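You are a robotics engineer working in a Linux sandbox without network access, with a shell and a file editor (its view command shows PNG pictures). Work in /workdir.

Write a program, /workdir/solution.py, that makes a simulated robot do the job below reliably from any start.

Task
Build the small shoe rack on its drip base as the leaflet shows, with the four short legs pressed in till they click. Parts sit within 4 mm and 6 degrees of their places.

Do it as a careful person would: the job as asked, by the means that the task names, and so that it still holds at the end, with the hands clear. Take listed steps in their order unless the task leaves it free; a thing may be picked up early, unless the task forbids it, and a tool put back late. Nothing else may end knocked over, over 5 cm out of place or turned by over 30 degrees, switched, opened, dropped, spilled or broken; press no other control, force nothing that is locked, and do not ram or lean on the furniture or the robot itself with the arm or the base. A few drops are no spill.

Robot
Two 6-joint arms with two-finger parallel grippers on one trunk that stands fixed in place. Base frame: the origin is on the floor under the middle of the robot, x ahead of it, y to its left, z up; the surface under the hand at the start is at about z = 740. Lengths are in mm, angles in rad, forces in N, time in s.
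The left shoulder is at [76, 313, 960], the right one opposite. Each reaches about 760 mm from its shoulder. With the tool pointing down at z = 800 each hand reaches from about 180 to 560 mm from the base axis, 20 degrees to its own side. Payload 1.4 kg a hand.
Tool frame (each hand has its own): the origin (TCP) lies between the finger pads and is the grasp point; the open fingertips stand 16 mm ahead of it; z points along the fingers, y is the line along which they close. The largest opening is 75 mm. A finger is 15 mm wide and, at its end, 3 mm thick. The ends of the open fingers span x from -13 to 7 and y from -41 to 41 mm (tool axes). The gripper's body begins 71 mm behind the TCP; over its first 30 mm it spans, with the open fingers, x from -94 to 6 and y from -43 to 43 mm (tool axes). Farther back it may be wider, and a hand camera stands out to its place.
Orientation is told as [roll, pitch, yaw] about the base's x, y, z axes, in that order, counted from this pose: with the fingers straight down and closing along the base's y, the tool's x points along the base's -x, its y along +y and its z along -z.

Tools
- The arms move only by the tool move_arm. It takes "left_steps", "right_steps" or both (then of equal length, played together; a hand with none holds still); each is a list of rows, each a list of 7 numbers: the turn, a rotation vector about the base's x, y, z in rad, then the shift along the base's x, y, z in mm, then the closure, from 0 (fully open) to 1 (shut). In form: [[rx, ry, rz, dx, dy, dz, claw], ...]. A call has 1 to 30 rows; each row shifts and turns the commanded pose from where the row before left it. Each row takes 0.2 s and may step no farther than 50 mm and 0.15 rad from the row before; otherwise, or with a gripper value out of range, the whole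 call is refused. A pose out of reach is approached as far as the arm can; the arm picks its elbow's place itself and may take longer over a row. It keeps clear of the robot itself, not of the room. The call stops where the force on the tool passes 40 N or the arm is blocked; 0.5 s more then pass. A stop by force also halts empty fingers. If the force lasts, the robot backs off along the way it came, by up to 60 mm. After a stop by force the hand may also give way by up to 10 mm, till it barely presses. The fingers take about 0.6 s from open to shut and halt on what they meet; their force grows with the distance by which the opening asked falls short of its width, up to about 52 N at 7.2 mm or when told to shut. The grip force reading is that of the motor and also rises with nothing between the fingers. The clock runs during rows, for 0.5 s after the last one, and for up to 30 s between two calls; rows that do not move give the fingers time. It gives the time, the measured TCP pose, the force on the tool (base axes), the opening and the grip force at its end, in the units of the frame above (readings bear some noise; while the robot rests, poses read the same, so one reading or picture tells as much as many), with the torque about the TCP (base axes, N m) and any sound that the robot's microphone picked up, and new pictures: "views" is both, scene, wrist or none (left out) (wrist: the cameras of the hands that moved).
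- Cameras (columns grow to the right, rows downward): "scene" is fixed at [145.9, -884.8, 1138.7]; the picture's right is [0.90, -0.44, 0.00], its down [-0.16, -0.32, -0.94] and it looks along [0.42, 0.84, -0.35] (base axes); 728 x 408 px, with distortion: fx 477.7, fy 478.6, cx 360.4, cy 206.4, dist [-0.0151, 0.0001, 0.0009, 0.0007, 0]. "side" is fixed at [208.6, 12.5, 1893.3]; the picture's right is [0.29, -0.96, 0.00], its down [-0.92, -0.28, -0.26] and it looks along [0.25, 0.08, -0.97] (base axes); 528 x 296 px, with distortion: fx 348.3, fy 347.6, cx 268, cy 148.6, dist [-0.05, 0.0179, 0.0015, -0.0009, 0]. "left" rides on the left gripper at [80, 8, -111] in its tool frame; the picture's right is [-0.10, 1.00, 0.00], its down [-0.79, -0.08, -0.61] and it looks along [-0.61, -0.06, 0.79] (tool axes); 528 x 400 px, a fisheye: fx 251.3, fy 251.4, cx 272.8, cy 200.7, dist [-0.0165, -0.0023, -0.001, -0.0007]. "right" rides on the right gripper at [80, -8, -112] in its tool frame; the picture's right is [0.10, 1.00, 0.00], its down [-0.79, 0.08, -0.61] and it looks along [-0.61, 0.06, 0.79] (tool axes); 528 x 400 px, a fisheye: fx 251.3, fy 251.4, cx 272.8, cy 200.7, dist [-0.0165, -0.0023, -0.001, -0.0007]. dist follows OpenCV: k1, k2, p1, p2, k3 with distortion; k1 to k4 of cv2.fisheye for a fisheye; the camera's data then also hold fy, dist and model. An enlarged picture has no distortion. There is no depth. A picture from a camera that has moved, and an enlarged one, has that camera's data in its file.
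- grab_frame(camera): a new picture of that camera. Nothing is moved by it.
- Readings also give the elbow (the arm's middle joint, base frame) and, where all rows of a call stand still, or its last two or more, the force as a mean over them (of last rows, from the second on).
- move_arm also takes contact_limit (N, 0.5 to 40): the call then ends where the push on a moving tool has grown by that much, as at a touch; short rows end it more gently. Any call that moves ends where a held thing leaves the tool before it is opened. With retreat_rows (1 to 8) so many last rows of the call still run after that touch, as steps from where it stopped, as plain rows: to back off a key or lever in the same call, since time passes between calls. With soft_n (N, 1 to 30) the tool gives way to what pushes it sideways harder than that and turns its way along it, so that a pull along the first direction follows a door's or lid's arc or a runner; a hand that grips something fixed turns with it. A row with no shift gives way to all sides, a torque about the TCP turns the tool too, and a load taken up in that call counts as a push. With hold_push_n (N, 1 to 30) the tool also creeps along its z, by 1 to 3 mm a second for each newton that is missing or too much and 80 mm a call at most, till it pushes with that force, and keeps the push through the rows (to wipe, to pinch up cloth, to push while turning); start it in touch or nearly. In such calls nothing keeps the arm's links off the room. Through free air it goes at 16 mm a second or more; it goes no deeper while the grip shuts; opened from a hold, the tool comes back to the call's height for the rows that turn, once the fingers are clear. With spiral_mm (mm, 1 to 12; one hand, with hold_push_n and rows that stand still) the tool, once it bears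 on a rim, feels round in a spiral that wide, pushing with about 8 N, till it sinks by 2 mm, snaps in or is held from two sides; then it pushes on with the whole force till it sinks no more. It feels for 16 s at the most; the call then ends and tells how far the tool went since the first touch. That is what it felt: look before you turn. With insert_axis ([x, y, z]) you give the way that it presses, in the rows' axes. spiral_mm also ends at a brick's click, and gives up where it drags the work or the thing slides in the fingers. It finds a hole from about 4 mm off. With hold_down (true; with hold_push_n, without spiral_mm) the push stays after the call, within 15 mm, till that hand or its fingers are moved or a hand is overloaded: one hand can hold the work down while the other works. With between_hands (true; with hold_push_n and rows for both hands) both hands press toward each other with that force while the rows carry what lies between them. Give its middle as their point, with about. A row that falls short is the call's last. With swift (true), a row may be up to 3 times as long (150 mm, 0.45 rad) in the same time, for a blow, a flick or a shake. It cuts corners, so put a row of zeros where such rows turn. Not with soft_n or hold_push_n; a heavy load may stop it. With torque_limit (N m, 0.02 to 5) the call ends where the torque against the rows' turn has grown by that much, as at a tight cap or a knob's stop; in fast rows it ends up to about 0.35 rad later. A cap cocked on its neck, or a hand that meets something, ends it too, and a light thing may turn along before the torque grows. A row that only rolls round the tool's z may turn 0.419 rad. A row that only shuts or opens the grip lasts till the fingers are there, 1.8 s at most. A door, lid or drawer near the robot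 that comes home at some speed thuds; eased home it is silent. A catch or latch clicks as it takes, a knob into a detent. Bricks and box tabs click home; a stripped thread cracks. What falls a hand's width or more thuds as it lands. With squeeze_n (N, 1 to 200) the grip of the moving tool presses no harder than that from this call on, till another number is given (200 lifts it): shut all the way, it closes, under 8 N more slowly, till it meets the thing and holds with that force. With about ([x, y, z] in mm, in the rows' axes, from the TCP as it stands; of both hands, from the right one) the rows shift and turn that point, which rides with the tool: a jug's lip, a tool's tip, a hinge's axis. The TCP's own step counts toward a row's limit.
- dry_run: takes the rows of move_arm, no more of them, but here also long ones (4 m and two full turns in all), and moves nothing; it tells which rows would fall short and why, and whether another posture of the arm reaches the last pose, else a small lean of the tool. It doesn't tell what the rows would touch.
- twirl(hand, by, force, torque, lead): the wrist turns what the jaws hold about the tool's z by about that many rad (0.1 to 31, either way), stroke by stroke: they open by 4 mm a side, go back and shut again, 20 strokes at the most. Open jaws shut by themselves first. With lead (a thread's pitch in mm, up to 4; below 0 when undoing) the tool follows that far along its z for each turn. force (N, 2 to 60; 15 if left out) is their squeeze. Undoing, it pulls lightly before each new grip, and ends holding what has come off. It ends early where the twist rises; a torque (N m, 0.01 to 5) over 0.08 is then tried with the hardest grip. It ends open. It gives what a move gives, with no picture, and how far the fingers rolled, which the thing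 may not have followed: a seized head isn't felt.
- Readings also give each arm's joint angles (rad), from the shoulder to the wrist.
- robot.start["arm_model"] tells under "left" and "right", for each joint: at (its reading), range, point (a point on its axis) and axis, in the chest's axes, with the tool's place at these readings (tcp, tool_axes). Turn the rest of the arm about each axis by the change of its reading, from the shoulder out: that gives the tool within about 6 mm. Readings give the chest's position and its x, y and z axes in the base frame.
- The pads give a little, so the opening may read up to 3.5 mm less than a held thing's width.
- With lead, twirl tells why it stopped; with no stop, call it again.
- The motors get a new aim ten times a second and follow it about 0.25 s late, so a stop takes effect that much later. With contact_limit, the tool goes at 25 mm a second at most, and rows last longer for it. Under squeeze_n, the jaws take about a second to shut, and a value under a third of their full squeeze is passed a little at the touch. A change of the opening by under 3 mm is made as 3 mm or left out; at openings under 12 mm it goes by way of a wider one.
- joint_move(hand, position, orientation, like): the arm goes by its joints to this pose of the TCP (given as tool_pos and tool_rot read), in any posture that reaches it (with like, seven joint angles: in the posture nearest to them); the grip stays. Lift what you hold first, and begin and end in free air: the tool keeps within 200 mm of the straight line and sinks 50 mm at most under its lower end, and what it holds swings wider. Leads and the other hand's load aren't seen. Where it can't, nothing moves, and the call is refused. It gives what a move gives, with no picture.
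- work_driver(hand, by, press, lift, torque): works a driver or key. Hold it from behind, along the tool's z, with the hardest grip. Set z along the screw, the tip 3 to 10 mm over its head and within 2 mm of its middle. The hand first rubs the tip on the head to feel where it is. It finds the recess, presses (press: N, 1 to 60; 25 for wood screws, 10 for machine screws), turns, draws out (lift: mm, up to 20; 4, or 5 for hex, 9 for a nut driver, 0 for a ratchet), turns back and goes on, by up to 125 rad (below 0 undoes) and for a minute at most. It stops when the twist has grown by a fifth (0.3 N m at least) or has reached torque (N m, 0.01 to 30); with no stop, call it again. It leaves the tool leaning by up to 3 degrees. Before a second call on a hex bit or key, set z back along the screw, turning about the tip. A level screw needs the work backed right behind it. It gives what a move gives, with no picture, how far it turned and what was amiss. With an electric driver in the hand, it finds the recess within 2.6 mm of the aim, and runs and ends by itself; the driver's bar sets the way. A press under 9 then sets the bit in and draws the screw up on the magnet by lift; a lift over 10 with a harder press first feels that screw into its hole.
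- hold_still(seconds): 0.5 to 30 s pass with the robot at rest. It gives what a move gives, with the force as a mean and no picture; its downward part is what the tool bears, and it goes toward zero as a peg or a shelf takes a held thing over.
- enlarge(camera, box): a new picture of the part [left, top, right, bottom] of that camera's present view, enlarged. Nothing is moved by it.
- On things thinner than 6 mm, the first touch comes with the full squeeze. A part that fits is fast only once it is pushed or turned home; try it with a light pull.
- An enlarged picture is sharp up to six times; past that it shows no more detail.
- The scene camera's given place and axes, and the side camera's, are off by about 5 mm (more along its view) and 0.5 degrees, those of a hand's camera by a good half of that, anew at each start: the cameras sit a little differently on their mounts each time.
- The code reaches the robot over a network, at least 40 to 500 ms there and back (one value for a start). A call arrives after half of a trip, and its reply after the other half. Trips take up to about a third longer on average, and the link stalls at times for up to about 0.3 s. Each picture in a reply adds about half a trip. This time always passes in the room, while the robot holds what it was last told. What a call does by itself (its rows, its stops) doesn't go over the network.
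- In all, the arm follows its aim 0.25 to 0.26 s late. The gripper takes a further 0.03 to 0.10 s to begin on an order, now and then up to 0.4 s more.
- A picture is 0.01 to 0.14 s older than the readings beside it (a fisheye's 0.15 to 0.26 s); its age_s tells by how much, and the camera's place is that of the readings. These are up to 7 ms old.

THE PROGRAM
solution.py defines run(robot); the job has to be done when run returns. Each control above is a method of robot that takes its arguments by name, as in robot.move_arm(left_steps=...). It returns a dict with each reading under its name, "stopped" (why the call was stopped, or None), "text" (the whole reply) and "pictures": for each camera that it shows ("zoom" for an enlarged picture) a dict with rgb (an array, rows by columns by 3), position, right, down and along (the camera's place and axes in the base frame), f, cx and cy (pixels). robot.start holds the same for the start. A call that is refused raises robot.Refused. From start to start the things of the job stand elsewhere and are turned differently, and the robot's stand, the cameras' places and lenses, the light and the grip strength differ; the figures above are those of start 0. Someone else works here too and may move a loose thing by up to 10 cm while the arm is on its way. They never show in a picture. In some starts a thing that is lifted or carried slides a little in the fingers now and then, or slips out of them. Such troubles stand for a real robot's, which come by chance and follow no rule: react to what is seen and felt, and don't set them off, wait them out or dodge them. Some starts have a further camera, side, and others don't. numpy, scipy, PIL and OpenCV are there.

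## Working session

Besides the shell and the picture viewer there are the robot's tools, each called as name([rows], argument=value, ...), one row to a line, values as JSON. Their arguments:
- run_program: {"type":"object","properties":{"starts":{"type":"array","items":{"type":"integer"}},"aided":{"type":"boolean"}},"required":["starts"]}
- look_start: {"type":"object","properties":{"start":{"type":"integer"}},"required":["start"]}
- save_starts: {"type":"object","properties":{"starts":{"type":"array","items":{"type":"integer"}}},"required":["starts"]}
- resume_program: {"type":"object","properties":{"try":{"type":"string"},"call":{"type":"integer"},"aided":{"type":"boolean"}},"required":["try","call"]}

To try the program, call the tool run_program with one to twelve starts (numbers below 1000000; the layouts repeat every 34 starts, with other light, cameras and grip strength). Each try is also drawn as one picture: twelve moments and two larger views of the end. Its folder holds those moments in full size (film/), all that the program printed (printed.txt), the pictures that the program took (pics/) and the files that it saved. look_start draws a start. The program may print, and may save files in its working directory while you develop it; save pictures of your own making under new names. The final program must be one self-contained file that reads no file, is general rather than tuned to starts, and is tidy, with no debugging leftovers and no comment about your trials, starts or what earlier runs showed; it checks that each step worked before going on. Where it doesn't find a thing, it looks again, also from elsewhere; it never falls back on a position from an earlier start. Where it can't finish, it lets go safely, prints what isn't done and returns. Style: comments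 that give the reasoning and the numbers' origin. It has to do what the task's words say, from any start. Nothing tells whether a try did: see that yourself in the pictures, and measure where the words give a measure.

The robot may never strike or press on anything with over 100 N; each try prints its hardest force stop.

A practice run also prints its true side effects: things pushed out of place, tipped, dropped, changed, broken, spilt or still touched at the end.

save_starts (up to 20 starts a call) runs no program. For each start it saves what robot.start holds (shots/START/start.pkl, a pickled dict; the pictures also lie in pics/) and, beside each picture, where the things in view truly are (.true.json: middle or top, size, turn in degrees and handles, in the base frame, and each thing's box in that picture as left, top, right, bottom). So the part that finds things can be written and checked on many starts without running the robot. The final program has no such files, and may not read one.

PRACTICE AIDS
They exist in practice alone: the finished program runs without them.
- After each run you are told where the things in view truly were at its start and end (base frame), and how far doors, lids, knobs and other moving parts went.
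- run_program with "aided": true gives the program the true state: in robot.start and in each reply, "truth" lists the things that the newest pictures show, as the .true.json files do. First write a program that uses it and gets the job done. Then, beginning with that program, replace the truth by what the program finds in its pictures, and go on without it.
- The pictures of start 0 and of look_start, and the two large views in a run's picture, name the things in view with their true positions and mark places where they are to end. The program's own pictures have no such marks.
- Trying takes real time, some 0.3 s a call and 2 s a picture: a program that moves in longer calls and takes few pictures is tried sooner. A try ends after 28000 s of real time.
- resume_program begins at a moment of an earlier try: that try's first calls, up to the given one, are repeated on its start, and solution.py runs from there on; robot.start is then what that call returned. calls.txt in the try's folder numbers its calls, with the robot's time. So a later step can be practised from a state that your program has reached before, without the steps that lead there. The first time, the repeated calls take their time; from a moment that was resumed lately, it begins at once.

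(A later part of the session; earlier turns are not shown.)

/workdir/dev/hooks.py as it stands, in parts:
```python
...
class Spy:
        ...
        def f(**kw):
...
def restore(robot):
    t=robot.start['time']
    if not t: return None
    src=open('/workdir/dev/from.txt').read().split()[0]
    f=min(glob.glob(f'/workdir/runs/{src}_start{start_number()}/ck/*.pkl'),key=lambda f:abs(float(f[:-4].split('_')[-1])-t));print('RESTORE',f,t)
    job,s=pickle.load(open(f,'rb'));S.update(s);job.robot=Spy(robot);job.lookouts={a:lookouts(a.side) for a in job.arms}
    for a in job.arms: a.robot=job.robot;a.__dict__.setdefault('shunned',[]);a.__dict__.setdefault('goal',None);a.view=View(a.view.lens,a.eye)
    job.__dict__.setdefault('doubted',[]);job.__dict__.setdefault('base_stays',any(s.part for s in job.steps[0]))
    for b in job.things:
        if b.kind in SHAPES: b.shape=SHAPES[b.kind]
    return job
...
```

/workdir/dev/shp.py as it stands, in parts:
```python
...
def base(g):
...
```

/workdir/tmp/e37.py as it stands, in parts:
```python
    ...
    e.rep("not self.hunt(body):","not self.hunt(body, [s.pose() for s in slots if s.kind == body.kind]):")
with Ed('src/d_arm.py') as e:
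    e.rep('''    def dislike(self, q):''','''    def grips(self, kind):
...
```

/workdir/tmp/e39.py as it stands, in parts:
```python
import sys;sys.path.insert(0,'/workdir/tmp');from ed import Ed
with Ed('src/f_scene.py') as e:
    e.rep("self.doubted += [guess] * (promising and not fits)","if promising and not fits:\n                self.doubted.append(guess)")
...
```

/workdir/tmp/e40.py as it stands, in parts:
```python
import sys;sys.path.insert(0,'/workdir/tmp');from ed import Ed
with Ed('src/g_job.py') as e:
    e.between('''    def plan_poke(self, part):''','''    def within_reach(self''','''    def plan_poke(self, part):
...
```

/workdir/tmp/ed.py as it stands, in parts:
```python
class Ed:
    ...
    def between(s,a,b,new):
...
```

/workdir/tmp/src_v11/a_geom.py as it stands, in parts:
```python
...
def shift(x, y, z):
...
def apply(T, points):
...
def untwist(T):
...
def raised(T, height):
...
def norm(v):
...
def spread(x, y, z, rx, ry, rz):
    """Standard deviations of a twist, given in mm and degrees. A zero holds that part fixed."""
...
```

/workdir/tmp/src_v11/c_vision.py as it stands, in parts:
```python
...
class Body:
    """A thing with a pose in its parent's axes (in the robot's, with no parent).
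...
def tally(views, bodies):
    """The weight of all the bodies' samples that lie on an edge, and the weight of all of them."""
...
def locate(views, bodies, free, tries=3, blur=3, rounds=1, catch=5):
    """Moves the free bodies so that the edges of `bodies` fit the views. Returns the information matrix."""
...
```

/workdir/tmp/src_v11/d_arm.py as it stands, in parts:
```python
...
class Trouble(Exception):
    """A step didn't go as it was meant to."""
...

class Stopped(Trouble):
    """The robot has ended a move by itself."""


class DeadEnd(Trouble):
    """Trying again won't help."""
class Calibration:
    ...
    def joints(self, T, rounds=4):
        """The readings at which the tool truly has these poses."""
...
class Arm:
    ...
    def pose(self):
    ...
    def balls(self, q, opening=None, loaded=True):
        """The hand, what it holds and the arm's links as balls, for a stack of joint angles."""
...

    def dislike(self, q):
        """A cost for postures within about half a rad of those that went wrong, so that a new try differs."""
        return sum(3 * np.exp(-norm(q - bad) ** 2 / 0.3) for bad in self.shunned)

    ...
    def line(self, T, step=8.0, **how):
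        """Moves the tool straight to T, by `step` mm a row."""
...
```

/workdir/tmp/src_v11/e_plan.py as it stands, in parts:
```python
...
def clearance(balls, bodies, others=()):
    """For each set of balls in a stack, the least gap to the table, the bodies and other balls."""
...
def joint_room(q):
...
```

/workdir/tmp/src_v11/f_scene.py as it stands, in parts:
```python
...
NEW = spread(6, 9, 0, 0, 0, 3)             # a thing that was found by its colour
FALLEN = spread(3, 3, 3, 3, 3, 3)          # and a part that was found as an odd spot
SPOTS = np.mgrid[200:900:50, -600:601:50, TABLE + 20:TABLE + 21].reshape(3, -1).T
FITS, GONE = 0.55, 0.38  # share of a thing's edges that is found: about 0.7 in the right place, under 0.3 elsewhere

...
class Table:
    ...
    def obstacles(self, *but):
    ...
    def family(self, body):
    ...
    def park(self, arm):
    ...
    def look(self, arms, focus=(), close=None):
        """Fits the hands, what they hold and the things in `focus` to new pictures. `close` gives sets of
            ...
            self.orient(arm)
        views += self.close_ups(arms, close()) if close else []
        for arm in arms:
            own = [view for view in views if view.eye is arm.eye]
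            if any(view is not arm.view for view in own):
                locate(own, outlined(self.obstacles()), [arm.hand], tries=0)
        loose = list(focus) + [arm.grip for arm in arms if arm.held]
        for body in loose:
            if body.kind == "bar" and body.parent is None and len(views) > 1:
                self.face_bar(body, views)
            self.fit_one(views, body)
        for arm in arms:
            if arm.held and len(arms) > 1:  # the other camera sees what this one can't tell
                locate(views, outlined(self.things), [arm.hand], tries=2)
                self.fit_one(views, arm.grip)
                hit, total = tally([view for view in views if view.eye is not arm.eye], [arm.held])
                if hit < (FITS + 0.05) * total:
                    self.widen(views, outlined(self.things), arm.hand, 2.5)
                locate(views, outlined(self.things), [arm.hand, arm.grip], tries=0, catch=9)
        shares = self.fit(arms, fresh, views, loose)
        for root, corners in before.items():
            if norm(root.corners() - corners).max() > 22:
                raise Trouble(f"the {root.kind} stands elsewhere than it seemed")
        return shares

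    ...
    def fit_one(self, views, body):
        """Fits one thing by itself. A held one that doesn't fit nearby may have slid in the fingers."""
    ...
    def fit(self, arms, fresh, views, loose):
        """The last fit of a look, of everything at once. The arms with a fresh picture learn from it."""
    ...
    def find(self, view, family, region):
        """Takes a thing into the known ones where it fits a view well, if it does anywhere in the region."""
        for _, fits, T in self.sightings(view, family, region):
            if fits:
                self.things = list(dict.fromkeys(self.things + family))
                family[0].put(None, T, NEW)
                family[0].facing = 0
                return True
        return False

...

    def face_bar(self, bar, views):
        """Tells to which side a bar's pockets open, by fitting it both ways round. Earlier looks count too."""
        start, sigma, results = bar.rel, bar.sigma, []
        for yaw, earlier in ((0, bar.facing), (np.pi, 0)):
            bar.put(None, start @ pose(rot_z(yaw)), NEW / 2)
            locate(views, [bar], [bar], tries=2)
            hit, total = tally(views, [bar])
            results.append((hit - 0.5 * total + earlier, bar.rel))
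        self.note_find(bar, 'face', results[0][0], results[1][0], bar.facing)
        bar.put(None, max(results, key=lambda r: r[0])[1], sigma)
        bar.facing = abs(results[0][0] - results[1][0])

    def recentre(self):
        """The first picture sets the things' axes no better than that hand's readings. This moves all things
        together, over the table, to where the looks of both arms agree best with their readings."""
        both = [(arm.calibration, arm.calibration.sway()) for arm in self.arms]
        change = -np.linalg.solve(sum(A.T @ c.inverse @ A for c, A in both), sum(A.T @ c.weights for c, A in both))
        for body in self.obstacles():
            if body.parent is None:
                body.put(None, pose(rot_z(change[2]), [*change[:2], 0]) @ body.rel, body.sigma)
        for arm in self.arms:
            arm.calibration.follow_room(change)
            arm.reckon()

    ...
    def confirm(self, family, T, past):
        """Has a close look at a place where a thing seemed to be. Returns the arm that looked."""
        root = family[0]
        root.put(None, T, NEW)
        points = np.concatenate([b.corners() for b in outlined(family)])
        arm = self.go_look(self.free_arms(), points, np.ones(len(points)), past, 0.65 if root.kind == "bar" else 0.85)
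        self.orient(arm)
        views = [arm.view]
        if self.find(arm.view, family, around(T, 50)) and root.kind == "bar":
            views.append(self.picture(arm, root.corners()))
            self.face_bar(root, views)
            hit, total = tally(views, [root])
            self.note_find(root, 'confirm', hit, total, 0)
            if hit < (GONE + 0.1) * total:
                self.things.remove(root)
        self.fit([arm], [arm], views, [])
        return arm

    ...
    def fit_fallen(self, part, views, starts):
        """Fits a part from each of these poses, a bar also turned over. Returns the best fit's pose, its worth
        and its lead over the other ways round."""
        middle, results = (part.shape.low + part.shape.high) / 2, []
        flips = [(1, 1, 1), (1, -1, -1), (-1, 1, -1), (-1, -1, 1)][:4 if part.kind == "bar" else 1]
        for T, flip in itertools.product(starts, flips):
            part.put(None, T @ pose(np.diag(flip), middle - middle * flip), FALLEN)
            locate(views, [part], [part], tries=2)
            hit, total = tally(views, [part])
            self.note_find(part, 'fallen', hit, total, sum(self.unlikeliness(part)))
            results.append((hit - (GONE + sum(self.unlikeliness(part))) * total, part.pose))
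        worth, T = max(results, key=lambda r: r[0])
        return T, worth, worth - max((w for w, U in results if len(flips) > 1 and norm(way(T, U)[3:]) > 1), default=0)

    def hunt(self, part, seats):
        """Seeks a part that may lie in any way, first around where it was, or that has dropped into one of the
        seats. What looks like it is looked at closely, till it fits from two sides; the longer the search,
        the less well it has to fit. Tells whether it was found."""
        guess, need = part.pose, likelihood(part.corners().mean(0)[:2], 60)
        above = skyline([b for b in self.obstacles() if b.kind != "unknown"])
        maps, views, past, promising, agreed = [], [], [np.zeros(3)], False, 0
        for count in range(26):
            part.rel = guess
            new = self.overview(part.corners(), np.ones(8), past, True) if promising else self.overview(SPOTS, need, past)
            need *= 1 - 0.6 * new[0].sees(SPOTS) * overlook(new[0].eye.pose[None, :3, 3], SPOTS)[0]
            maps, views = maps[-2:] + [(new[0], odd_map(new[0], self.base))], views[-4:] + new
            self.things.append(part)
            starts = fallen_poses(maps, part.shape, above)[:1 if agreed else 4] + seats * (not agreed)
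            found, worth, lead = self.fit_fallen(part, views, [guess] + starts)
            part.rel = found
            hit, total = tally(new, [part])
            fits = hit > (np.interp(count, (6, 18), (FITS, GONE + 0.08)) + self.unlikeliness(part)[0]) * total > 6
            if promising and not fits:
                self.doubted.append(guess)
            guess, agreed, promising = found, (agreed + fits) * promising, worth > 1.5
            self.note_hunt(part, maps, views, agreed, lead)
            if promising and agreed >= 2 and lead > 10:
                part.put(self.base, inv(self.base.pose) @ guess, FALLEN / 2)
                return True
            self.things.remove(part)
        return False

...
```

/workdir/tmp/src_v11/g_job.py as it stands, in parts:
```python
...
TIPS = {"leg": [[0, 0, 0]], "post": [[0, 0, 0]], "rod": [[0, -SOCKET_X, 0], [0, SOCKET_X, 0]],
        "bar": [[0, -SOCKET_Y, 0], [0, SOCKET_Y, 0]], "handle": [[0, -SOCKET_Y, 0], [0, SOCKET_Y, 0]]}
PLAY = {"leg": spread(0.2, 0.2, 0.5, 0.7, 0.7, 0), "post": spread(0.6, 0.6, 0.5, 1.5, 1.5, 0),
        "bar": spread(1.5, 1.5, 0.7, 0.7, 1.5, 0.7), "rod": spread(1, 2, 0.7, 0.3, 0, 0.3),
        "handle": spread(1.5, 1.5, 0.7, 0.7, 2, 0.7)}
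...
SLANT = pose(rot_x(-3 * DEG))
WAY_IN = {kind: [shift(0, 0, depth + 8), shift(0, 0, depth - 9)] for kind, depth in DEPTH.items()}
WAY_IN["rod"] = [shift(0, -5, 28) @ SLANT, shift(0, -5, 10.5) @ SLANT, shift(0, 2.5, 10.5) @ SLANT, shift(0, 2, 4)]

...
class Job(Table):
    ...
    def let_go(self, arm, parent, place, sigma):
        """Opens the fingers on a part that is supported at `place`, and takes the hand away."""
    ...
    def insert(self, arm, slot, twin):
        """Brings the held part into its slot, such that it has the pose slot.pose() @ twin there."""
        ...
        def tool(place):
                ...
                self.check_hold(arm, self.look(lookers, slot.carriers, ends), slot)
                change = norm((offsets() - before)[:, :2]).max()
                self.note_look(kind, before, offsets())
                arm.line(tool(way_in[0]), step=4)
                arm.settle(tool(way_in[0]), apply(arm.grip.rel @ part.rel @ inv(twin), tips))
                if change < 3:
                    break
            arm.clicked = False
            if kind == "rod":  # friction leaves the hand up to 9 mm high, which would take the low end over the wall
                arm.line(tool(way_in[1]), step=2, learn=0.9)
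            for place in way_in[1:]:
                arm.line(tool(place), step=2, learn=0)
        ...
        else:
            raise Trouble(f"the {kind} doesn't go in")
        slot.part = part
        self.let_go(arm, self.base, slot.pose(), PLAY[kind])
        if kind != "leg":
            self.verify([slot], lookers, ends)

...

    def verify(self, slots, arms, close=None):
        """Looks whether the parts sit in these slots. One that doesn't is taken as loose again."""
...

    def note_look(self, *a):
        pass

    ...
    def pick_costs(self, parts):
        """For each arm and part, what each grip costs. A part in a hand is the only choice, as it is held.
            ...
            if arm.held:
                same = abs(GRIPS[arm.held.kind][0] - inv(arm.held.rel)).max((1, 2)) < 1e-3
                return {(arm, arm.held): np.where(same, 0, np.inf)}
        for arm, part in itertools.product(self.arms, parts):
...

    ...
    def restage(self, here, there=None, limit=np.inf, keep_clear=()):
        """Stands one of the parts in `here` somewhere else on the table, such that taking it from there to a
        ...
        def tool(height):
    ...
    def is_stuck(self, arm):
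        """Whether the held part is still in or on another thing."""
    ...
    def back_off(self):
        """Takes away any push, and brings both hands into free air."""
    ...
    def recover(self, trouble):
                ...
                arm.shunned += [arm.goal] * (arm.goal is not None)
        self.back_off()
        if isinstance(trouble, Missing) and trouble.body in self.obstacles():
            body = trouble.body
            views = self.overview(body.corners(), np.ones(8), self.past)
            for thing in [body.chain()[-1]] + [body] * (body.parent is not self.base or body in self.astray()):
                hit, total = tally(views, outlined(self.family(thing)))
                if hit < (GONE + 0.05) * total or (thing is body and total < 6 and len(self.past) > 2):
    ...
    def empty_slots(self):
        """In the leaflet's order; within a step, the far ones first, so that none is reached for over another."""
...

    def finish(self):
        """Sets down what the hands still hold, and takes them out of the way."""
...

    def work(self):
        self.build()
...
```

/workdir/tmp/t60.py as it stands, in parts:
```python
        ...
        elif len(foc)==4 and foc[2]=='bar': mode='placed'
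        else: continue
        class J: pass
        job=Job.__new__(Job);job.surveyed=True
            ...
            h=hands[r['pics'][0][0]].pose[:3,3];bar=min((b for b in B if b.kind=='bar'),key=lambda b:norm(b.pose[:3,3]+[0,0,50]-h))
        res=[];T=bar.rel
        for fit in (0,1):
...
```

```bash
cd /workdir; python3 - <<'E'
import sys;sys.path.insert(0,'/workdir/tmp');from ed import Ed
with Ed('src/d_arm.py') as e:
    e.rep('''class Stopped(Trouble):''','''class Reversed(Missing):
    """A bar shows to be another way round than it seemed."""


class Stopped(Trouble):''')
    e.rep('''    def dislike(self, q):''','''    def name_grip(self):
        """Takes the held part to be in the nearest of the listed grips, and shifted from there. Returns its number."""
        T, grips = self.grip.rel @ self.held.rel, GRIPS[self.held.kind][0]
        k = np.argmin([norm(untwist(T @ grip) / spread(1, 1, 1, 1, 0.5, 1)) for grip in grips])
        self.held.put(self.grip, inv(grips[k]), np.zeros(6))
        self.grip.put(self.hand, T @ grips[k], self.grip.sigma)
        return k

    def dislike(self, q):''')
with Ed('src/f_scene.py') as e:
    e.rep('''FITS, GONE = 0.55''','''# The four ways in which a bar fills about the same room: as it is, end for end, and both upside down.
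FLIPS = [pose(np.diag([x, x * z, z]), [0, 0, BAR_HEIGHT * (z < 0)]) for z in (1, -1) for x in (1, -1)]
FITS, GONE = 0.55''')
    e.rep('''            if body.kind == "bar" and body.parent is None and len(views) > 1:
                self.face_bar(body, views)
            self.fit_one(views, body)
''','''            self.fit_one(views, body)
''')
    e.rep('''        shares = self.fit(arms, fresh, views, loose)
''','''        shares = self.fit(arms, fresh, views, loose)
        for bar in [*focus, *(arm.held for arm in arms if arm.held)]:
            if bar.kind == "bar" and bar.facing < np.inf and self.face_bar(bar, views):
                raise Reversed(bar, "is the other way round")
''')
    e.between('    def face_bar(self','    def recentre','''    def face_bar(self, bar, views):
        """Finds which way round a bar is, by fitting it in all four ways. Earlier looks count too, but no more
        than one good look does. Tells whether it was otherwise than it seemed."""
        parent, start, sigma, worth = bar.parent, bar.rel, bar.sigma, np.array([bar.facing, 0, 0, 0])
        for k, flip in enumerate(FLIPS):
            bar.put(parent, start @ flip, FALLEN if parent else NEW / 2)
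            locate(views, [bar], [bar], tries=2)
            hit, total = tally(views, [bar])
            worth[k] += max(hit - GONE * total, 0)
        self.note_face(bar, worth)
        bar.put(parent, start @ FLIPS[worth.argmax()], sigma)
        bar.facing = min(np.diff(np.sort(worth))[-1], 25.0)
        return worth.argmax() > 0

    def note_face(self, *a):
        pass

''')
    e.rep('''            self.face_bar(root, views)
            hit''','''            self.face_bar(root, views)
            locate(views, [root], [root], tries=2)
            hit''')
    e.rep('''                family[0].facing = 0
''','''                family[0].facing = 0.0
''')
    e.rep('''        middle, results = (part.shape.low + part.shape.high) / 2, []
        flips = [(1, 1, 1), (1, -1, -1), (-1, 1, -1), (-1, -1, 1)][:4 if part.kind == "bar" else 1]
        for T, flip in itertools.product(starts, flips):
            part.put(None, T @ pose(np.diag(flip), middle - middle * flip), FALLEN)
''','''        flips, results = FLIPS[:4 if part.kind == "bar" else 1], []
        for T, flip in itertools.product(starts, flips):
            part.put(None, T @ flip, FALLEN)
''')
    e.rep('''                part.put(self.base, inv(self.base.pose) @ guess, FALLEN / 2)
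''','''                part.put(self.base, inv(self.base.pose) @ guess, FALLEN / 2)
                part.facing = 5.0
''')
with Ed('src/g_job.py') as e:
    e.rep('shift(0, -5, 10.5) @ SLANT, shift(0, 2.5, 10.5) @ SLANT','shift(0, -5, 11.5) @ SLANT, shift(0, 2.5, 11.5) @ SLANT')
    e.rep('''            if kind == "rod":  # friction leaves the hand up to 9 mm high, which would take the low end over the wall
                arm.line(tool(way_in[1]), step=2, learn=0.9)
''','')
    e.rep('''        slot.part = part
        self.let_go''','''        slot.part = part
        for carrier in slot.carriers:  # what carries a part stays as it is
            carrier.facing = np.inf
        self.let_go''')
    e.rep('''                same = abs(GRIPS[arm.held.kind][0] - inv(arm.held.rel)).max((1, 2)) < 1e-3
                return {(arm, arm.held): np.where(same, 0, np.inf)}''','''                same = np.arange(len(GRIPS[arm.held.kind][0])) == arm.name_grip()
                return {(arm, arm.held): np.where(same, 0, np.inf)}''')
    e.rep('''        self.back_off()
        if isinstance(trouble, Missing) and trouble.body in self.obstacles():
''','''        self.back_off()
        if isinstance(trouble, Reversed):
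            for slot in self.steps[1] + self.steps[4]:
                slot.part = None if slot.part is trouble.body else slot.part
        elif isinstance(trouble, Missing) and trouble.body in self.obstacles():
''')
    e.between('    def finish(self)','    def work(self)','''    def lower(self, arm):
        """Lowers the held part straight down till it or the hand meets something."""
        poses = np.array([raised(arm.pose, -drop) for drop in range(0, 500, 2)])
        q = arm.calibration.joints(poses)
        free = (clearance(arm.balls(q), self.obstacles()) > 0) & (joint_room(q).min(1) > 0)
        arm.line(poses[free.argmin()], step=4, learn=0)

    def finish(self):
        """Sets down what the hands still hold, best on a free spot, and takes them out of the way."""
        for arm in self.arms:
            for attempt in range(5):
                try:
                    if self.is_stuck(arm):  # what it is stuck on carries it
                        self.let_go(arm, None, arm.held.pose, np.zeros(6))
                    self.back_off()
                    if arm.held and not (attempt < 3 and self.restage(self.pick_costs([]))):
                        self.lower(arm)
                        self.let_go(arm, None, arm.held.pose, np.zeros(6))
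                    self.park(arm)
                    break
                except Trouble as trouble:
                    print(f"While leaving: {trouble}.")
                    arm.shunned += [arm.goal] * (arm.goal is not None)

''')
E
cat >> dev/hooks.py <<'E'
Table.note_face=lambda self,bar,w:print('      FACE',bar.parent.kind if bar.parent else None,np.round(w),flush=True)
E
cat dev/build.py; cat dev/stub_job.py; grep -n "facing" src/*.py
```

```text
"""Concatenates src/ into one file, without the development notes."""
import glob,re,sys,ast
s=''.join(open(f).read() for f in sorted(glob.glob('/workdir/src/[a-z]_*.py')))
s=re.sub(r'\n    def note\w*\(self, \*a\):\n        pass\n','',s)
s=re.sub(r'(?m)^ *self\.note\w*\(.*\)\n','',s)
s=re.sub(r'\n+(# -{20,}\n# )',r'\n\n\n\1',s)
assert 'note' not in re.sub(r'#.*','',s),[l for l in s.split('\n') if 'note' in l]
ast.parse(s);open(sys.argv[1] if len(sys.argv)>1 else '/workdir/solution.py','w').write(s);print(len(s.split('\n')),'lines')
import sys;sys.path.insert(0,'/workdir/dev')
from hooks import *
def run(robot):
    job=None
    try:
        job=restore(robot)
        if job is None:
            job=Job(Spy(robot));job.survey();compare(job)
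        exec(open('/workdir/dev/inject.py').read(),globals(),dict(job=job))
        if getattr(job,'pending',None):
            k,b=job.pending;job.pending=None
            try: Job.recover(job,globals()[k](b or 'x'))
            except DeadEnd: raise
            except Trouble as t: print('Trying anew (resumed):',t)
        job.work();msg='DONE'
    except Exception as e: traceback.print_exc(file=sys.stdout);msg=repr(e)
    try: job.finish()
    except Exception as e: traceback.print_exc(file=sys.stdout);msg+=' FINISH '+repr(e)
    print(' '*2600+msg)
src/b_shapes.py:204:    """The leaflet's A3 card, facing -x. The origin is the middle of its dark picture, 2 w wide and 2 h high."""
src/c_vision.py:16:        self.kind, self.shape, self.facing = kind, shape, 0.0  # how sure it is which way a bar faces
src/f_scene.py:146:            if bar.kind == "bar" and bar.facing < np.inf and self.face_bar(bar, views):
src/f_scene.py:267:                family[0].facing = 0.0
src/f_scene.py:277:        parent, start, sigma, worth = bar.parent, bar.rel, bar.sigma, np.array([bar.facing, 0, 0, 0])
src/f_scene.py:285:        bar.facing = min(np.diff(np.sort(worth))[-1], 25.0)
src/f_scene.py:469:                part.facing = 5.0
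src/g_job.py:233:            carrier.facing = np.inf
```

```bash
cd /workdir; python3 - <<'E'
import sys;sys.path.insert(0,'/workdir/tmp');from ed import Ed
with Ed('src/f_scene.py') as e:
    e.rep('''        parent, start, sigma, worth = bar.parent, bar.rel, bar.sigma, np.array([bar.facing, 0, 0, 0])
        for k, flip in enumerate(FLIPS):
            bar.put(parent, start @ flip, FALLEN if parent else NEW / 2)
''','''        start, home, sigma, worth = bar.rel, bar.home, bar.sigma, np.array([bar.facing, 0.0, 0.0, 0.0])
        for k, flip in enumerate(FLIPS):
            bar.put(bar.parent, start @ flip, FALLEN if bar.parent else NEW / 2)
''')
    e.rep('''        bar.put(parent, start @ FLIPS[worth.argmax()], sigma)
        bar.facing = min(np.diff(np.sort(worth))[-1], 25.0)
''','''        bar.rel, bar.home = (T @ FLIPS[worth.argmax()] for T in (start, home))
        bar.sigma, bar.facing = sigma, min(np.diff(np.sort(worth))[-1], 25)
''')
    e.rep("family[0].facing = 0.0","family[0].facing = 0");e.rep("part.facing = 5.0","part.facing = 5")
s=open('tmp/t60.py').read()
s=s.replace("        else: continue\n","        elif foc==['bar','bar','base'] and 'held' in l: mode='rod'\n        else: continue\n")
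s=s[:s.index("        res=[];T=bar.rel")]+'''        W=[];job.note_face=lambda b,w:W.append(w)
        if len(V)>int(m[2]): continue
        if mode!='pick': bar.parent=Body('x')
        t0=time.process_time();job.face_bar(bar,V);w=W[0]
        print(os.path.basename(d),n,mode,len(V),round(w[0]-w[1:].max()),np.round(w),round(time.process_time()-t0,1),flush=True)
'''
open('tmp/t61.py','w').write(s)
E
export OMP_NUM_THREADS=1 OPENBLAS_NUM_THREADS=1; timeout 570 python3 tmp/t61.py > tmp/t61.txt 2>tmp/t61.err; tail -3 tmp/t61.err; for m in pick held placed rod; do echo $m; grep $m tmp/t61.txt | awk '{printf "%s ", $5}'; echo; done;  awk '$5<0' tmp/t61.txt | grep -v "start45 .* rod"; tail -1 tmp/t61.txt
```

```text
pick
3 2 17 22 9 17 14 30 20 19 9 7 15 9 -10 9 18 15 21 13 12 6 6 5 41 12 13 3 9 1 5 0 -11 7 7 -12 5 4 4 5 51 54 20 
held
1 30 13 5 15 13 1 3 26 22 3 27 21 16 2 0 0 -1 -4 0 -80 29 35 -18 25 19 20 19 
placed
9 14 8 6 10 20 -8 11 -45 15 7 -23 5 15 9 13 
rod
30 0 0 0 10 0 15 5 0 0 15 0 1 18 1 3 -1 0 4 0 7 0 0 -4 9 1 33 27 15 4 17 9 16 12 12 11 11 9 8 10 12 11 13 15 31 25 13 13 12 10 17 10 13 15 10 9 16 10 0 16 -1 0 8 0 18 -1 17 0 0 0 12 0 10 0 5 0 19 -28 12 31 -1 15 -2 -2 0 10 33 -22 0 0 0 0 -14 0 -4 0 -12 0 0 -12 0 0 0 -1 30 15 28 -15 0 -12 0 -8 0 -21 0 -3 -11 -1 -18 0 -13 9 -21 0 -10 0 0 -14 -1 -21 0 0 0 0 0 0 10 13 -33 0 -16 0 -22 0 -8 0 -21 0 0 30 -18 0 0 35 -10 0 0 0 0 -10 0 0 10 -33 0 -18 0 -12 0 -21 0 -29 29 -20 0 0 0 0 0 14 -33 12 -32 0 0 0 0 0 0 0 -1 -3 -6 -3 1 -2 -4 -2 -3 -14 -10 -13 0 -3 -25 -8 4 -1 -3 -4 -2 -4 -1 -4 -2 -4 -8 -2 -5 -2 -6 -2 -1 -2 -13 -14 -13 -12 -22 -8 -26 -16 -3 -9 -3 -4 -9 -4 -8 -5 -9 0 0 0 0 0 16 0 0 0 0 0 0 0 23 0 13 0 8 
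036_start133 34 pick 3 -10 [43. 53. 37. 37.] 1.2
036_start133 66 placed 2 -8 [82. 89. 76. 79.] 1.1
036_start133 78 rod 3 -1 [14. 15.  1. 16.] 0.7
036_start37 40 held 1 -1 [0. 0. 1. 0.] 0.4
036_start37 41 held 1 -4 [ 8. 11. 11. 12.] 0.4
036_start37 44 pick 1 -11 [25. 24. 36. 36.] 0.3
036_start37 45 held 3 -80 [17. 24. 97. 76.] 1.3
036_start37 46 placed 3 -45 [ 55.  56. 100. 100.] 1.6
036_start37 75 rod 4 -4 [ 6.  5. 10. 10.] 0.6
036_start37 113 rod 3 -1 [0. 0. 1. 1.] 0.2
036_start37 118 rod 3 -1 [1. 1. 2. 1.] 0.3
036_start37 130 rod 3 -28 [ 6.  9. 34. 18.] 0.6
036_start37 133 rod 2 -1 [5. 5. 6. 6.] 0.2
036_start37 135 rod 3 -2 [4. 4. 6. 6.] 0.3
036_start37 136 rod 2 -2 [0. 0. 2. 2.] 0.1
036_start45 20 pick 1 -12 [56. 68. 46. 48.] 0.3
036_start45 21 held 3 -18 [ 94. 113.  42.  48.] 1.2
036_start45 22 placed 3 -23 [73. 95. 70. 74.] 1.2
036_start50 56 pick 3 20 [90. 71. 35. 25.] 1.2
```

```bash
cd /workdir; cat > dev/inject.py <<'E'
import drops
def limit(job,n):
    left=len(job.empty_slots());f=Job.next_step
    def g(self):
        if len(self.empty_slots())<=left-n: raise DeadEnd('LIMIT')
        return f(self)
    Job.next_step=g
limit(job,1)
E
ls runs/036_start37/ck | tr '\n' ' '; cat tmp/dig.sh; cmp dev/stub_job.py solution.py
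```

```text
0028_94.0.pkl 0047_143.2.pkl 0065_186.5.pkl 0097_243.8.pkl 0121_304.1.pkl 0142_365.2.pkl 0153_399.7.pkl 0173_450.1.pkl 0203_530.5.pkl 0226_598.1.pkl 0244_647.6.pkl 0275_727.0.pkl 0303_807.4.pkl 0319_854.8.pkl 0324_869.0.pkl 0339_923.3.pkl 0350_951.9.pkl 0379_1029.2.pkl 0415_1159.5.pkl 0446_1237.9.pkl 0515_1394.9.pkl 0548_1474.6.pkl 0643_1679.7.pkl 0722_1850.4.pkl 0801_2018.2.pkl 0886_2185.9.pkl 0897_2214.8.pkl 0971_2375.8.pkl 1051_2551.5.pkl 1108_2673.4.pkl 1138_2740.1.pkl 1186_2865.8.pkl 1190_2884.4.pkl 1208_2932.3.pkl 1219_2958.4.pkl 1229_2979.6.pkl 1241_3006.8.pkl 1253_3034.3.pkl 1269_3073.1.pkl 1284_3105.9.pkl 1294_3128.8.pkl 1304_3148.4.pkl 1314_3166.2.pkl 1331_3205.2.pkl 1343_3235.3.pkl 1356_3261.1.pkl 1369_3288.3.pkl 1382_3322.8.pkl 1395_3352.9.pkl for d in "$@"; do echo "#### $d"; grep -E "^==|Trying anew|PLACED|INSPECT|hunt|!! [^h]|Error|DONE|While|These" runs/$d/printed.txt | sed -E 's/ +/ /g' | cut -c1-${W:-140} | uniq -c | sed -E 's/^ +1 //'; done
```

resume_program(try="036_start45", call=190, aided=true)

```text
start 45: the program ran to its end; ended at 948 s after 222 calls; force stops 0; side effects: none; picture: runs/042_start45/film.png
truly, at the start (base frame, mm): drip base middle [495.0, -71.0, 754.0], turned -85.0 degrees; long post middle [545.0, 424.0, 811.0], turned -67.0 degrees; long post middle [563.0, 381.0, 811.0], turned -67.0 degrees; long post middle [581.0, 338.0, 811.0], turned -67.0 degrees; long post middle [599.0, 295.0, 811.0], turned -67.0 degrees; side bar middle [309.0, 51.0, 762.0], turned -178.0 degrees; side bar middle [302.0, -154.0, 762.0], turned 174.0 degrees; shelf rod middle [452.0, -321.0, 763.0], turned 4.0 degrees; shelf rod middle [455.0, -358.0, 763.0], turned 4.0 degrees; shelf rod middle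 [457.0, -396.0, 763.0], turned 4.0 degrees; side bar middle [483.0, 151.0, 762.0], turned 95.0 degrees; side bar middle [354.0, -138.0, 762.0], turned -1.0 degrees; shelf rod middle [460.0, -434.0, 763.0], turned 4.0 degrees; shelf rod middle [463.0, -472.0, 763.0], turned 4.0 degrees; shelf rod middle [466.0, -510.0, 763.0], turned 4.0 degrees; hoop handle middle [457.0, 311.0, 784.0], turned 23.0 degrees
truly, at the end (base frame, mm): drip base middle [495.0, -71.0, 754.0], turned -85.0 degrees; long post middle [545.0, 424.0, 811.0], turned -67.0 degrees; long post middle [563.0, 381.0, 811.0], turned -67.0 degrees; long post middle [581.0, 338.0, 811.0], turned -67.0 degrees; long post middle [599.0, 295.0, 811.0], turned -67.0 degrees; side bar middle [507.0, -226.0, 810.0], turned 95.0 degrees; side bar middle [302.0, -154.0, 762.0], turned 174.0 degrees; shelf rod middle [499.0, -16.0, 760.0], turned 14.0 degrees; shelf rod middle [454.0, -358.0, 763.0], turned 4.0 degrees; shelf rod middle [457.0, -396.0, 763.0], turned 4.0 degrees; side bar middle [482.0, 83.0, 810.0], turned 95.0 degrees; side bar middle [354.0, -138.0, 762.0], turned -1.0 degrees; shelf rod middle [460.0, -434.0, 763.0], turned 4.0 degrees; shelf rod middle [463.0, -472.0, 763.0], turned 4.0 degrees; shelf rod middle [466.0, -510.0, 763.0], turned 4.0 degrees; hoop handle middle [456.0, 311.0, 784.0], turned 23.0 degrees
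                                                                                                                                                                                                                                                                                                                                                                                                                                                                                                                                                                                                                                                                                                                                                                                                                                                                                                                                                                                                                                                                                                                                                                                                                                                                                                                                                                                                                                                                                                                                                                                                                                                                                                                                                                                                                                                                                                                                                                                                                                                                                                                                                                                                                                                                                                                                                                                                                                                                                                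                                             DeadEnd("the next part can't be brought to its place")
```

```bash
cd /workdir; grep -E "^==|Trying|FACE|look|PLACED|hunt|!!|\* " runs/042_start45/printed.txt | cut -c1-200 | awk '!s[$0]++' | head -60
```

```text
== rod cost 0.7 right [-0. -1.  3.] z[ 0.    0.34 -0.94] 
  [194] look23 x1 r[1.0 0.4 0.2 -0.0 -0.2 -0.0] rest:-1.00[-0.6 -0.5 0.0 0.0 0.0 -0.0] rod:0.64[-0.9 -0.6 0.0 0.0 0.0 -0.0] base:0.86[-0.2 0.2 0.0 0.0 0.0 0.1] 0.9s
      FACE base [104.  52.   0.   1.]
      FACE base [46. 87. 43. 35.]
Trying anew: the bar is the other way round.
  [213] look24 x5 l[-1.7 -0.2 0.5 0.2 -0.0 0.3] hand:-1.00[-0.3 0.3 -0.8 -0.0 -0.3 -0.0] base:0.78[0.1 -0.1 0.0 0.0 0.0 -0.0] held 0.98[-0.1 0.1 0.4 0.1 0.2 0.3] 0.6s
  [223] look25 x1 r[-1.3 0.6 1.0 0.1 -0.1 0.1] hand:-1.00[-0.2 -0.4 0.1 0.1 0.1 0.1] base:-1.00[-0.1 -0.0 0.0 0.0 0.0 -0.0] held 0.90[0.8 0.0 -0.1 -0.0 0.2 0.0] 0.6s
  [234] look26 x1 l[-0.1 0.1 0.0 -0.0 -0.0 -0.0] hand:-1.00[-0.2 -0.2 -1.1 0.0 -0.1 0.1] base:0.78[0.2 -0.1 0.0 0.0 0.0 0.0] held 0.97[-1.4 0.0 -1.9 -0.0 -0.3 0.0] 0.5s
  [244] look27 x1 r[-0.5 -0.2 0.3 -0.0 0.0 0.0] hand:-1.00[-0.4 0.2 -0.7 0.0 0.1 0.0] base:-1.00[-0.1 -0.0 0.0 0.0 0.0 -0.0] held 0.93[-0.9 0.0 -0.5 0.0 -0.1 -0.0] 0.6s
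  [255] look28 x1 l[-0.2 0.2 -0.1 0.0 0.0 0.0] hand:-1.00[-0.1 -0.2 -0.4 0.0 -0.0 0.0] base:0.76[0.1 -0.1 0.0 0.0 0.0 -0.0] held 0.97[-0.4 -0.0 -1.4 0.0 -0.2 -0.0] 0.5s
  [265] look29 x1 r[-0.2 -0.1 0.2 -0.0 -0.0 0.0] hand:-1.00[-0.5 -0.0 -0.7 0.0 0.2 0.0] base:-1.00[-0.1 -0.0 0.0 0.0 0.0 -0.0] held 0.93[0.3 0.0 0.3 -0.0 -0.1 0.0] 0.6s
  [275] look30 x1 l[0.0 0.0 0.1 0.0 -0.1 -0.0] hand:-1.00[-0.0 0.0 -0.2 0.0 0.0 0.0] base:0.78[0.1 -0.0 0.0 0.0 0.0 0.0] held 0.99[2.5 -0.0 0.3 -0.0 0.3 -0.0] 0.5s
  [285] look31 x1 r[-0.3 -0.0 0.2 -0.0 0.0 0.0] hand:-1.00[-0.3 0.0 -0.4 0.0 0.1 0.0] base:-1.00[-0.1 -0.0 0.0 0.0 0.0 -0.0] held 0.93[-0.3 0.0 -0.4 0.0 -0.1 0.0] 0.6s
  [295] look32 x1 l[0.0 -0.2 0.2 -0.0 -0.0 0.0] hand:-1.00[0.1 -0.1 0.1 0.0 -0.0 0.1] base:0.80[0.3 -0.0 0.0 0.0 0.0 -0.0] held 0.97[0.1 0.0 -0.2 0.0 0.1 0.0] 0.5s
  [305] look33 x1 r[0.0 -0.1 0.1 -0.0 -0.1 -0.0] hand:-1.00[-0.2 -0.1 -0.0 0.0 0.2 0.1] base:-1.00[-0.0 -0.0 0.0 0.0 0.0 -0.0] held 0.94[-0.4 0.0 -0.7 0.0 -0.1 -0.0] 0.5s
  [315] look34 x1 l[0.1 0.0 -0.0 -0.0 0.0 0.0] hand:-1.00[-0.2 -0.1 -0.8 0.0 -0.0 0.1] base:0.77[0.2 -0.1 0.0 0.0 0.0 0.0] held 0.98[2.3 0.0 -0.1 0.0 0.3 0.0] 0.5s
  [325] look35 x1 r[-0.1 -0.1 0.1 -0.0 -0.0 0.0] hand:-1.00[-0.4 -0.0 -0.5 0.0 0.2 0.0] base:-1.00[-0.1 -0.0 0.0 0.0 0.0 -0.0] held 0.93[-0.4 0.0 0.2 0.0 -0.0 -0.0] 0.5s
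  [335] look36 x1 l[0.1 -0.1 0.1 -0.0 -0.0 0.0] hand:-1.00[0.1 -0.2 -0.3 0.0 -0.0 0.1] base:0.77[0.1 0.0 0.0 0.0 0.0 0.0] held 0.97[2.5 0.0 0.1 0.0 0.6 -0.0] 0.5s
  [345] look37 x1 r[-0.0 -0.0 0.1 -0.0 -0.0 -0.0] hand:-1.00[-0.4 -0.0 -0.4 0.0 0.3 0.0] base:-1.00[-0.1 -0.0 0.0 0.0 0.0 -0.0] held 0.91[1.0 0.0 -1.0 -0.0 0.0 -0.0] 0.5s
  [355] look38 x1 l[-0.0 0.0 -0.0 -0.0 0.0 -0.0] hand:-1.00[0.1 -0.2 0.0 0.0 -0.2 0.1] base:0.74[0.0 -0.1 0.0 0.0 0.0 0.0] held 0.98[2.5 0.0 0.1 0.0 0.5 0.0] 0.5s
  [365] look39 x1 r[-0.2 0.1 0.1 0.0 -0.0 0.1] hand:-1.00[-0.5 -0.4 -0.4 0.1 0.2 0.1] base:-1.00[-0.1 -0.1 0.0 0.0 0.0 -0.0] held 0.94[-0.0 0.0 0.5 -0.0 -0.1 0.0] 0.6s
  [375] look40 x1 l[-0.1 0.1 0.1 0.0 -0.0 0.0] hand:-1.00[0.2 -0.4 0.2 0.0 -0.0 0.1] base:0.76[0.0 -0.1 0.0 0.0 0.0 0.0] held 0.97[1.7 -0.0 -0.4 -0.0 0.2 -0.0] 0.5s
  [386] look41 x1 r[0.0 -0.1 0.1 -0.0 -0.0 0.0] hand:-1.00[-0.7 -0.3 -0.7 0.1 0.3 0.1] base:-1.00[-0.1 0.0 0.0 0.0 0.0 -0.0] held 0.92[-0.4 0.0 -1.1 -0.0 0.2 0.0] 0.5s
  [396] look42 x1 l[-0.0 -0.1 -0.0 -0.0 0.0 0.0] hand:-1.00[0.1 -0.3 -0.1 0.0 -0.1 0.1] base:0.76[0.2 -0.1 0.0 0.0 0.0 0.0] held 0.96[-0.0 0.0 -0.0 -0.0 0.1 -0.0] 0.5s
```

```bash
cd /workdir; python3 - <<'E'
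import sys;sys.path.insert(0,'/workdir/tmp');from ed import Ed
with Ed('src/g_job.py') as e:
    e.rep('''        for carrier in slot.carriers:  # what carries a part stays as it is
            carrier.facing = np.inf
''','')
    e.between('    def verify(self','    def note_look','''    def verify(self, slot, arms, close):
        """Looks whether the part sits in its slot. If it doesn't, it is taken as loose again."""
        part, tips = slot.part, np.array(TIPS[slot.kind], float)
        part.sigma = PLAY[slot.kind] + spread(0, 0, 2, 0.7 * (len(tips) > 1), 0, 0)
        try:
            share = self.look(arms, slot.carriers + [part], close).get(part, 1)
        except Reversed:
            share = 0
        off = apply(inv(slot.pose()) @ part.pose, tips) - tips
        part.sigma = PLAY[slot.kind]
        self.note_look('PLACED ' + slot.kind + f' {share:.2f}', off, off)
        if share < GONE - 0.05 or off[:, 2].max() > 3.5:
            slot.part, part.home = None, part.rel
            raise Trouble(f"the {slot.kind} doesn't sit in its place")
        part.facing = np.inf

''')
    e.rep("self.verify([slot], lookers, ends)","self.verify(slot, lookers, ends)")
    e.rep('''        if isinstance(trouble, Reversed):
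            for slot in self.steps[1] + self.steps[4]:
                slot.part = None if slot.part is trouble.body else slot.part
        elif isinstance(trouble, Missing) and''','''        if isinstance(trouble, Missing) and''')
with Ed('src/d_arm.py') as e:
    e.rep("class Reversed(Missing):","class Reversed(Trouble):")
with Ed('src/f_scene.py') as e:
    e.rep('''raise Reversed(bar, "is the other way round")''','''raise Reversed("the bar is the other way round")''')
E
grep -n "verify" src/*.py; sed -i "s/job.__dict__.setdefault('doubted',\[\]);/job.__dict__.setdefault('doubted',[]);[setattr(s.part,'facing',np.inf) for st in job.steps for s in st if s.part];/" dev/hooks.py
```

```text
src/g_job.py:234:            self.verify(slot, lookers, ends)
src/g_job.py:256:    def verify(self, slot, arms, close):
```

resume_program(try="036_start45", call=159, aided=true)

```text
start 45: the program ran to its end; ended at 488 s after 43 calls; force stops 0; side effects: none; picture: runs/043_start45/film.png
truly, at the start (base frame, mm): drip base middle [495.0, -71.0, 754.0], turned -85.0 degrees; long post middle [545.0, 424.0, 811.0], turned -67.0 degrees; long post middle [563.0, 381.0, 811.0], turned -67.0 degrees; long post middle [581.0, 338.0, 811.0], turned -67.0 degrees; long post middle [599.0, 295.0, 811.0], turned -67.0 degrees; side bar middle [309.0, 51.0, 762.0], turned -178.0 degrees; side bar middle [302.0, -154.0, 762.0], turned 174.0 degrees; shelf rod middle [452.0, -321.0, 763.0], turned 4.0 degrees; shelf rod middle [455.0, -358.0, 763.0], turned 4.0 degrees; shelf rod middle [457.0, -396.0, 763.0], turned 4.0 degrees; side bar middle [483.0, 151.0, 762.0], turned 95.0 degrees; side bar middle [354.0, -138.0, 762.0], turned -1.0 degrees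; shelf rod middle [460.0, -434.0, 763.0], turned 4.0 degrees; shelf rod middle [463.0, -472.0, 763.0], turned 4.0 degrees; shelf rod middle [466.0, -510.0, 763.0], turned 4.0 degrees; hoop handle middle [457.0, 311.0, 784.0], turned 23.0 degrees
truly, at the end (base frame, mm): drip base middle [495.0, -71.0, 754.0], turned -85.0 degrees; long post middle [545.0, 424.0, 811.0], turned -67.0 degrees; long post middle [563.0, 381.0, 811.0], turned -67.0 degrees; long post middle [581.0, 338.0, 811.0], turned -67.0 degrees; long post middle [599.0, 295.0, 811.0], turned -67.0 degrees; side bar middle [507.0, -226.0, 810.0], turned 95.0 degrees; side bar middle [302.0, -154.0, 762.0], turned 174.0 degrees; shelf rod middle [452.0, -321.0, 763.0], turned 4.0 degrees; shelf rod middle [455.0, -358.0, 763.0], turned 4.0 degrees; shelf rod middle [457.0, -396.0, 763.0], turned 4.0 degrees; side bar middle [545.0, 147.0, 762.0], turned 98.0 degrees; side bar middle [482.0, 84.0, 810.0], turned -85.0 degrees; shelf rod middle [460.0, -434.0, 763.0], turned 4.0 degrees; shelf rod middle [463.0, -472.0, 763.0], turned 4.0 degrees; shelf rod middle [466.0, -510.0, 763.0], turned 4.0 degrees; hoop handle middle [456.0, 311.0, 784.0], turned 23.0 degrees
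                                                                                                                                                                                                                                                                                                                                                                                                                                                                                                                                                                                                                                                                                                                                                                                                                                                                                                                                                                                                                                                                                                                                                                                                                                                                                                                                                                                                                                                                                                                                                                                                                                                                                                                                                                                                                                                                                                                                                                                                                                                                                                                                                                                                                                                                                                                                                                                                                                                                                                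                                                                                   DeadEnd('LIMIT')
```

resume_program(try="036_start37", call=303, aided=true)

```text
start 37: the program ran to its end; ended at 1010 s after 85 calls; force stops 0; side effects: none; picture: runs/044_start37/film.png
truly, at the start (base frame, mm): drip base middle [700.0, -23.0, 754.0], turned -81.0 degrees; long post middle [647.0, 401.0, 811.0], turned -76.0 degrees; long post middle [658.0, 356.0, 811.0], turned -76.0 degrees; long post middle [669.0, 311.0, 811.0], turned -76.0 degrees; long post middle [680.0, 265.0, 811.0], turned -76.0 degrees; side bar middle [454.0, 72.0, 762.0], turned 0.0 degrees; side bar middle [438.0, -122.0, 762.0], turned -180.0 degrees; shelf rod middle [525.0, -308.0, 763.0], turned -2.0 degrees; shelf rod middle [524.0, -346.0, 763.0], turned -2.0 degrees; shelf rod middle [523.0, -384.0, 763.0], turned -2.0 degrees; side bar middle [517.0, 43.0, 762.0], turned 175.0 degrees; side bar middle [500.0, -168.0, 762.0], turned 162.0 degrees; shelf rod middle [522.0, -422.0, 763.0], turned -2.0 degrees; shelf rod middle [521.0, -460.0, 763.0], turned -2.0 degrees; shelf rod middle [520.0, -498.0, 763.0], turned -2.0 degrees; hoop handle middle [542.0, 303.0, 784.0], turned 14.0 degrees
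truly, at the end (base frame, mm): drip base middle [627.0, -10.0, 754.0], turned -78.0 degrees; long post middle [646.0, 401.0, 811.0], turned -76.0 degrees; long post middle [657.0, 356.0, 811.0], turned -76.0 degrees; long post middle [669.0, 310.0, 811.0], turned -76.0 degrees; long post middle [680.0, 265.0, 811.0], turned -76.0 degrees; side bar middle [454.0, 72.0, 762.0], turned 0.0 degrees; side bar middle [659.0, -161.0, 810.0], turned 102.0 degrees; shelf rod middle [525.0, -308.0, 763.0], turned -2.0 degrees; shelf rod middle [524.0, -346.0, 763.0], turned -2.0 degrees; shelf rod middle [523.0, -384.0, 763.0], turned -2.0 degrees; side bar middle [487.0, 415.0, 762.0], turned -75.0 degrees; side bar middle [412.0, 61.0, 762.0], turned 180.0 degrees; shelf rod middle [522.0, -422.0, 763.0], turned -2.0 degrees; shelf rod middle [521.0, -460.0, 763.0], turned -2.0 degrees; shelf rod middle [520.0, -498.0, 763.0], turned -2.0 degrees; hoop handle middle [542.0, 303.0, 784.0], turned 14.0 degrees
                                                                                                                                                                                                                                                                                                                                                                                                                                                                                                                                                                                                                                                                                                                                                                                                                                                                                                                                                                                                                                                                                                                                                                                                                                                                                                                                                                                                                                   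                                                                                                                                                                                                                                                                                                                                                                                                                                                                                                                                                                                                                                                                                                                                                                                                                                                                                                                                                                                                                                                                                                                                                DeadEnd('LIMIT')
```

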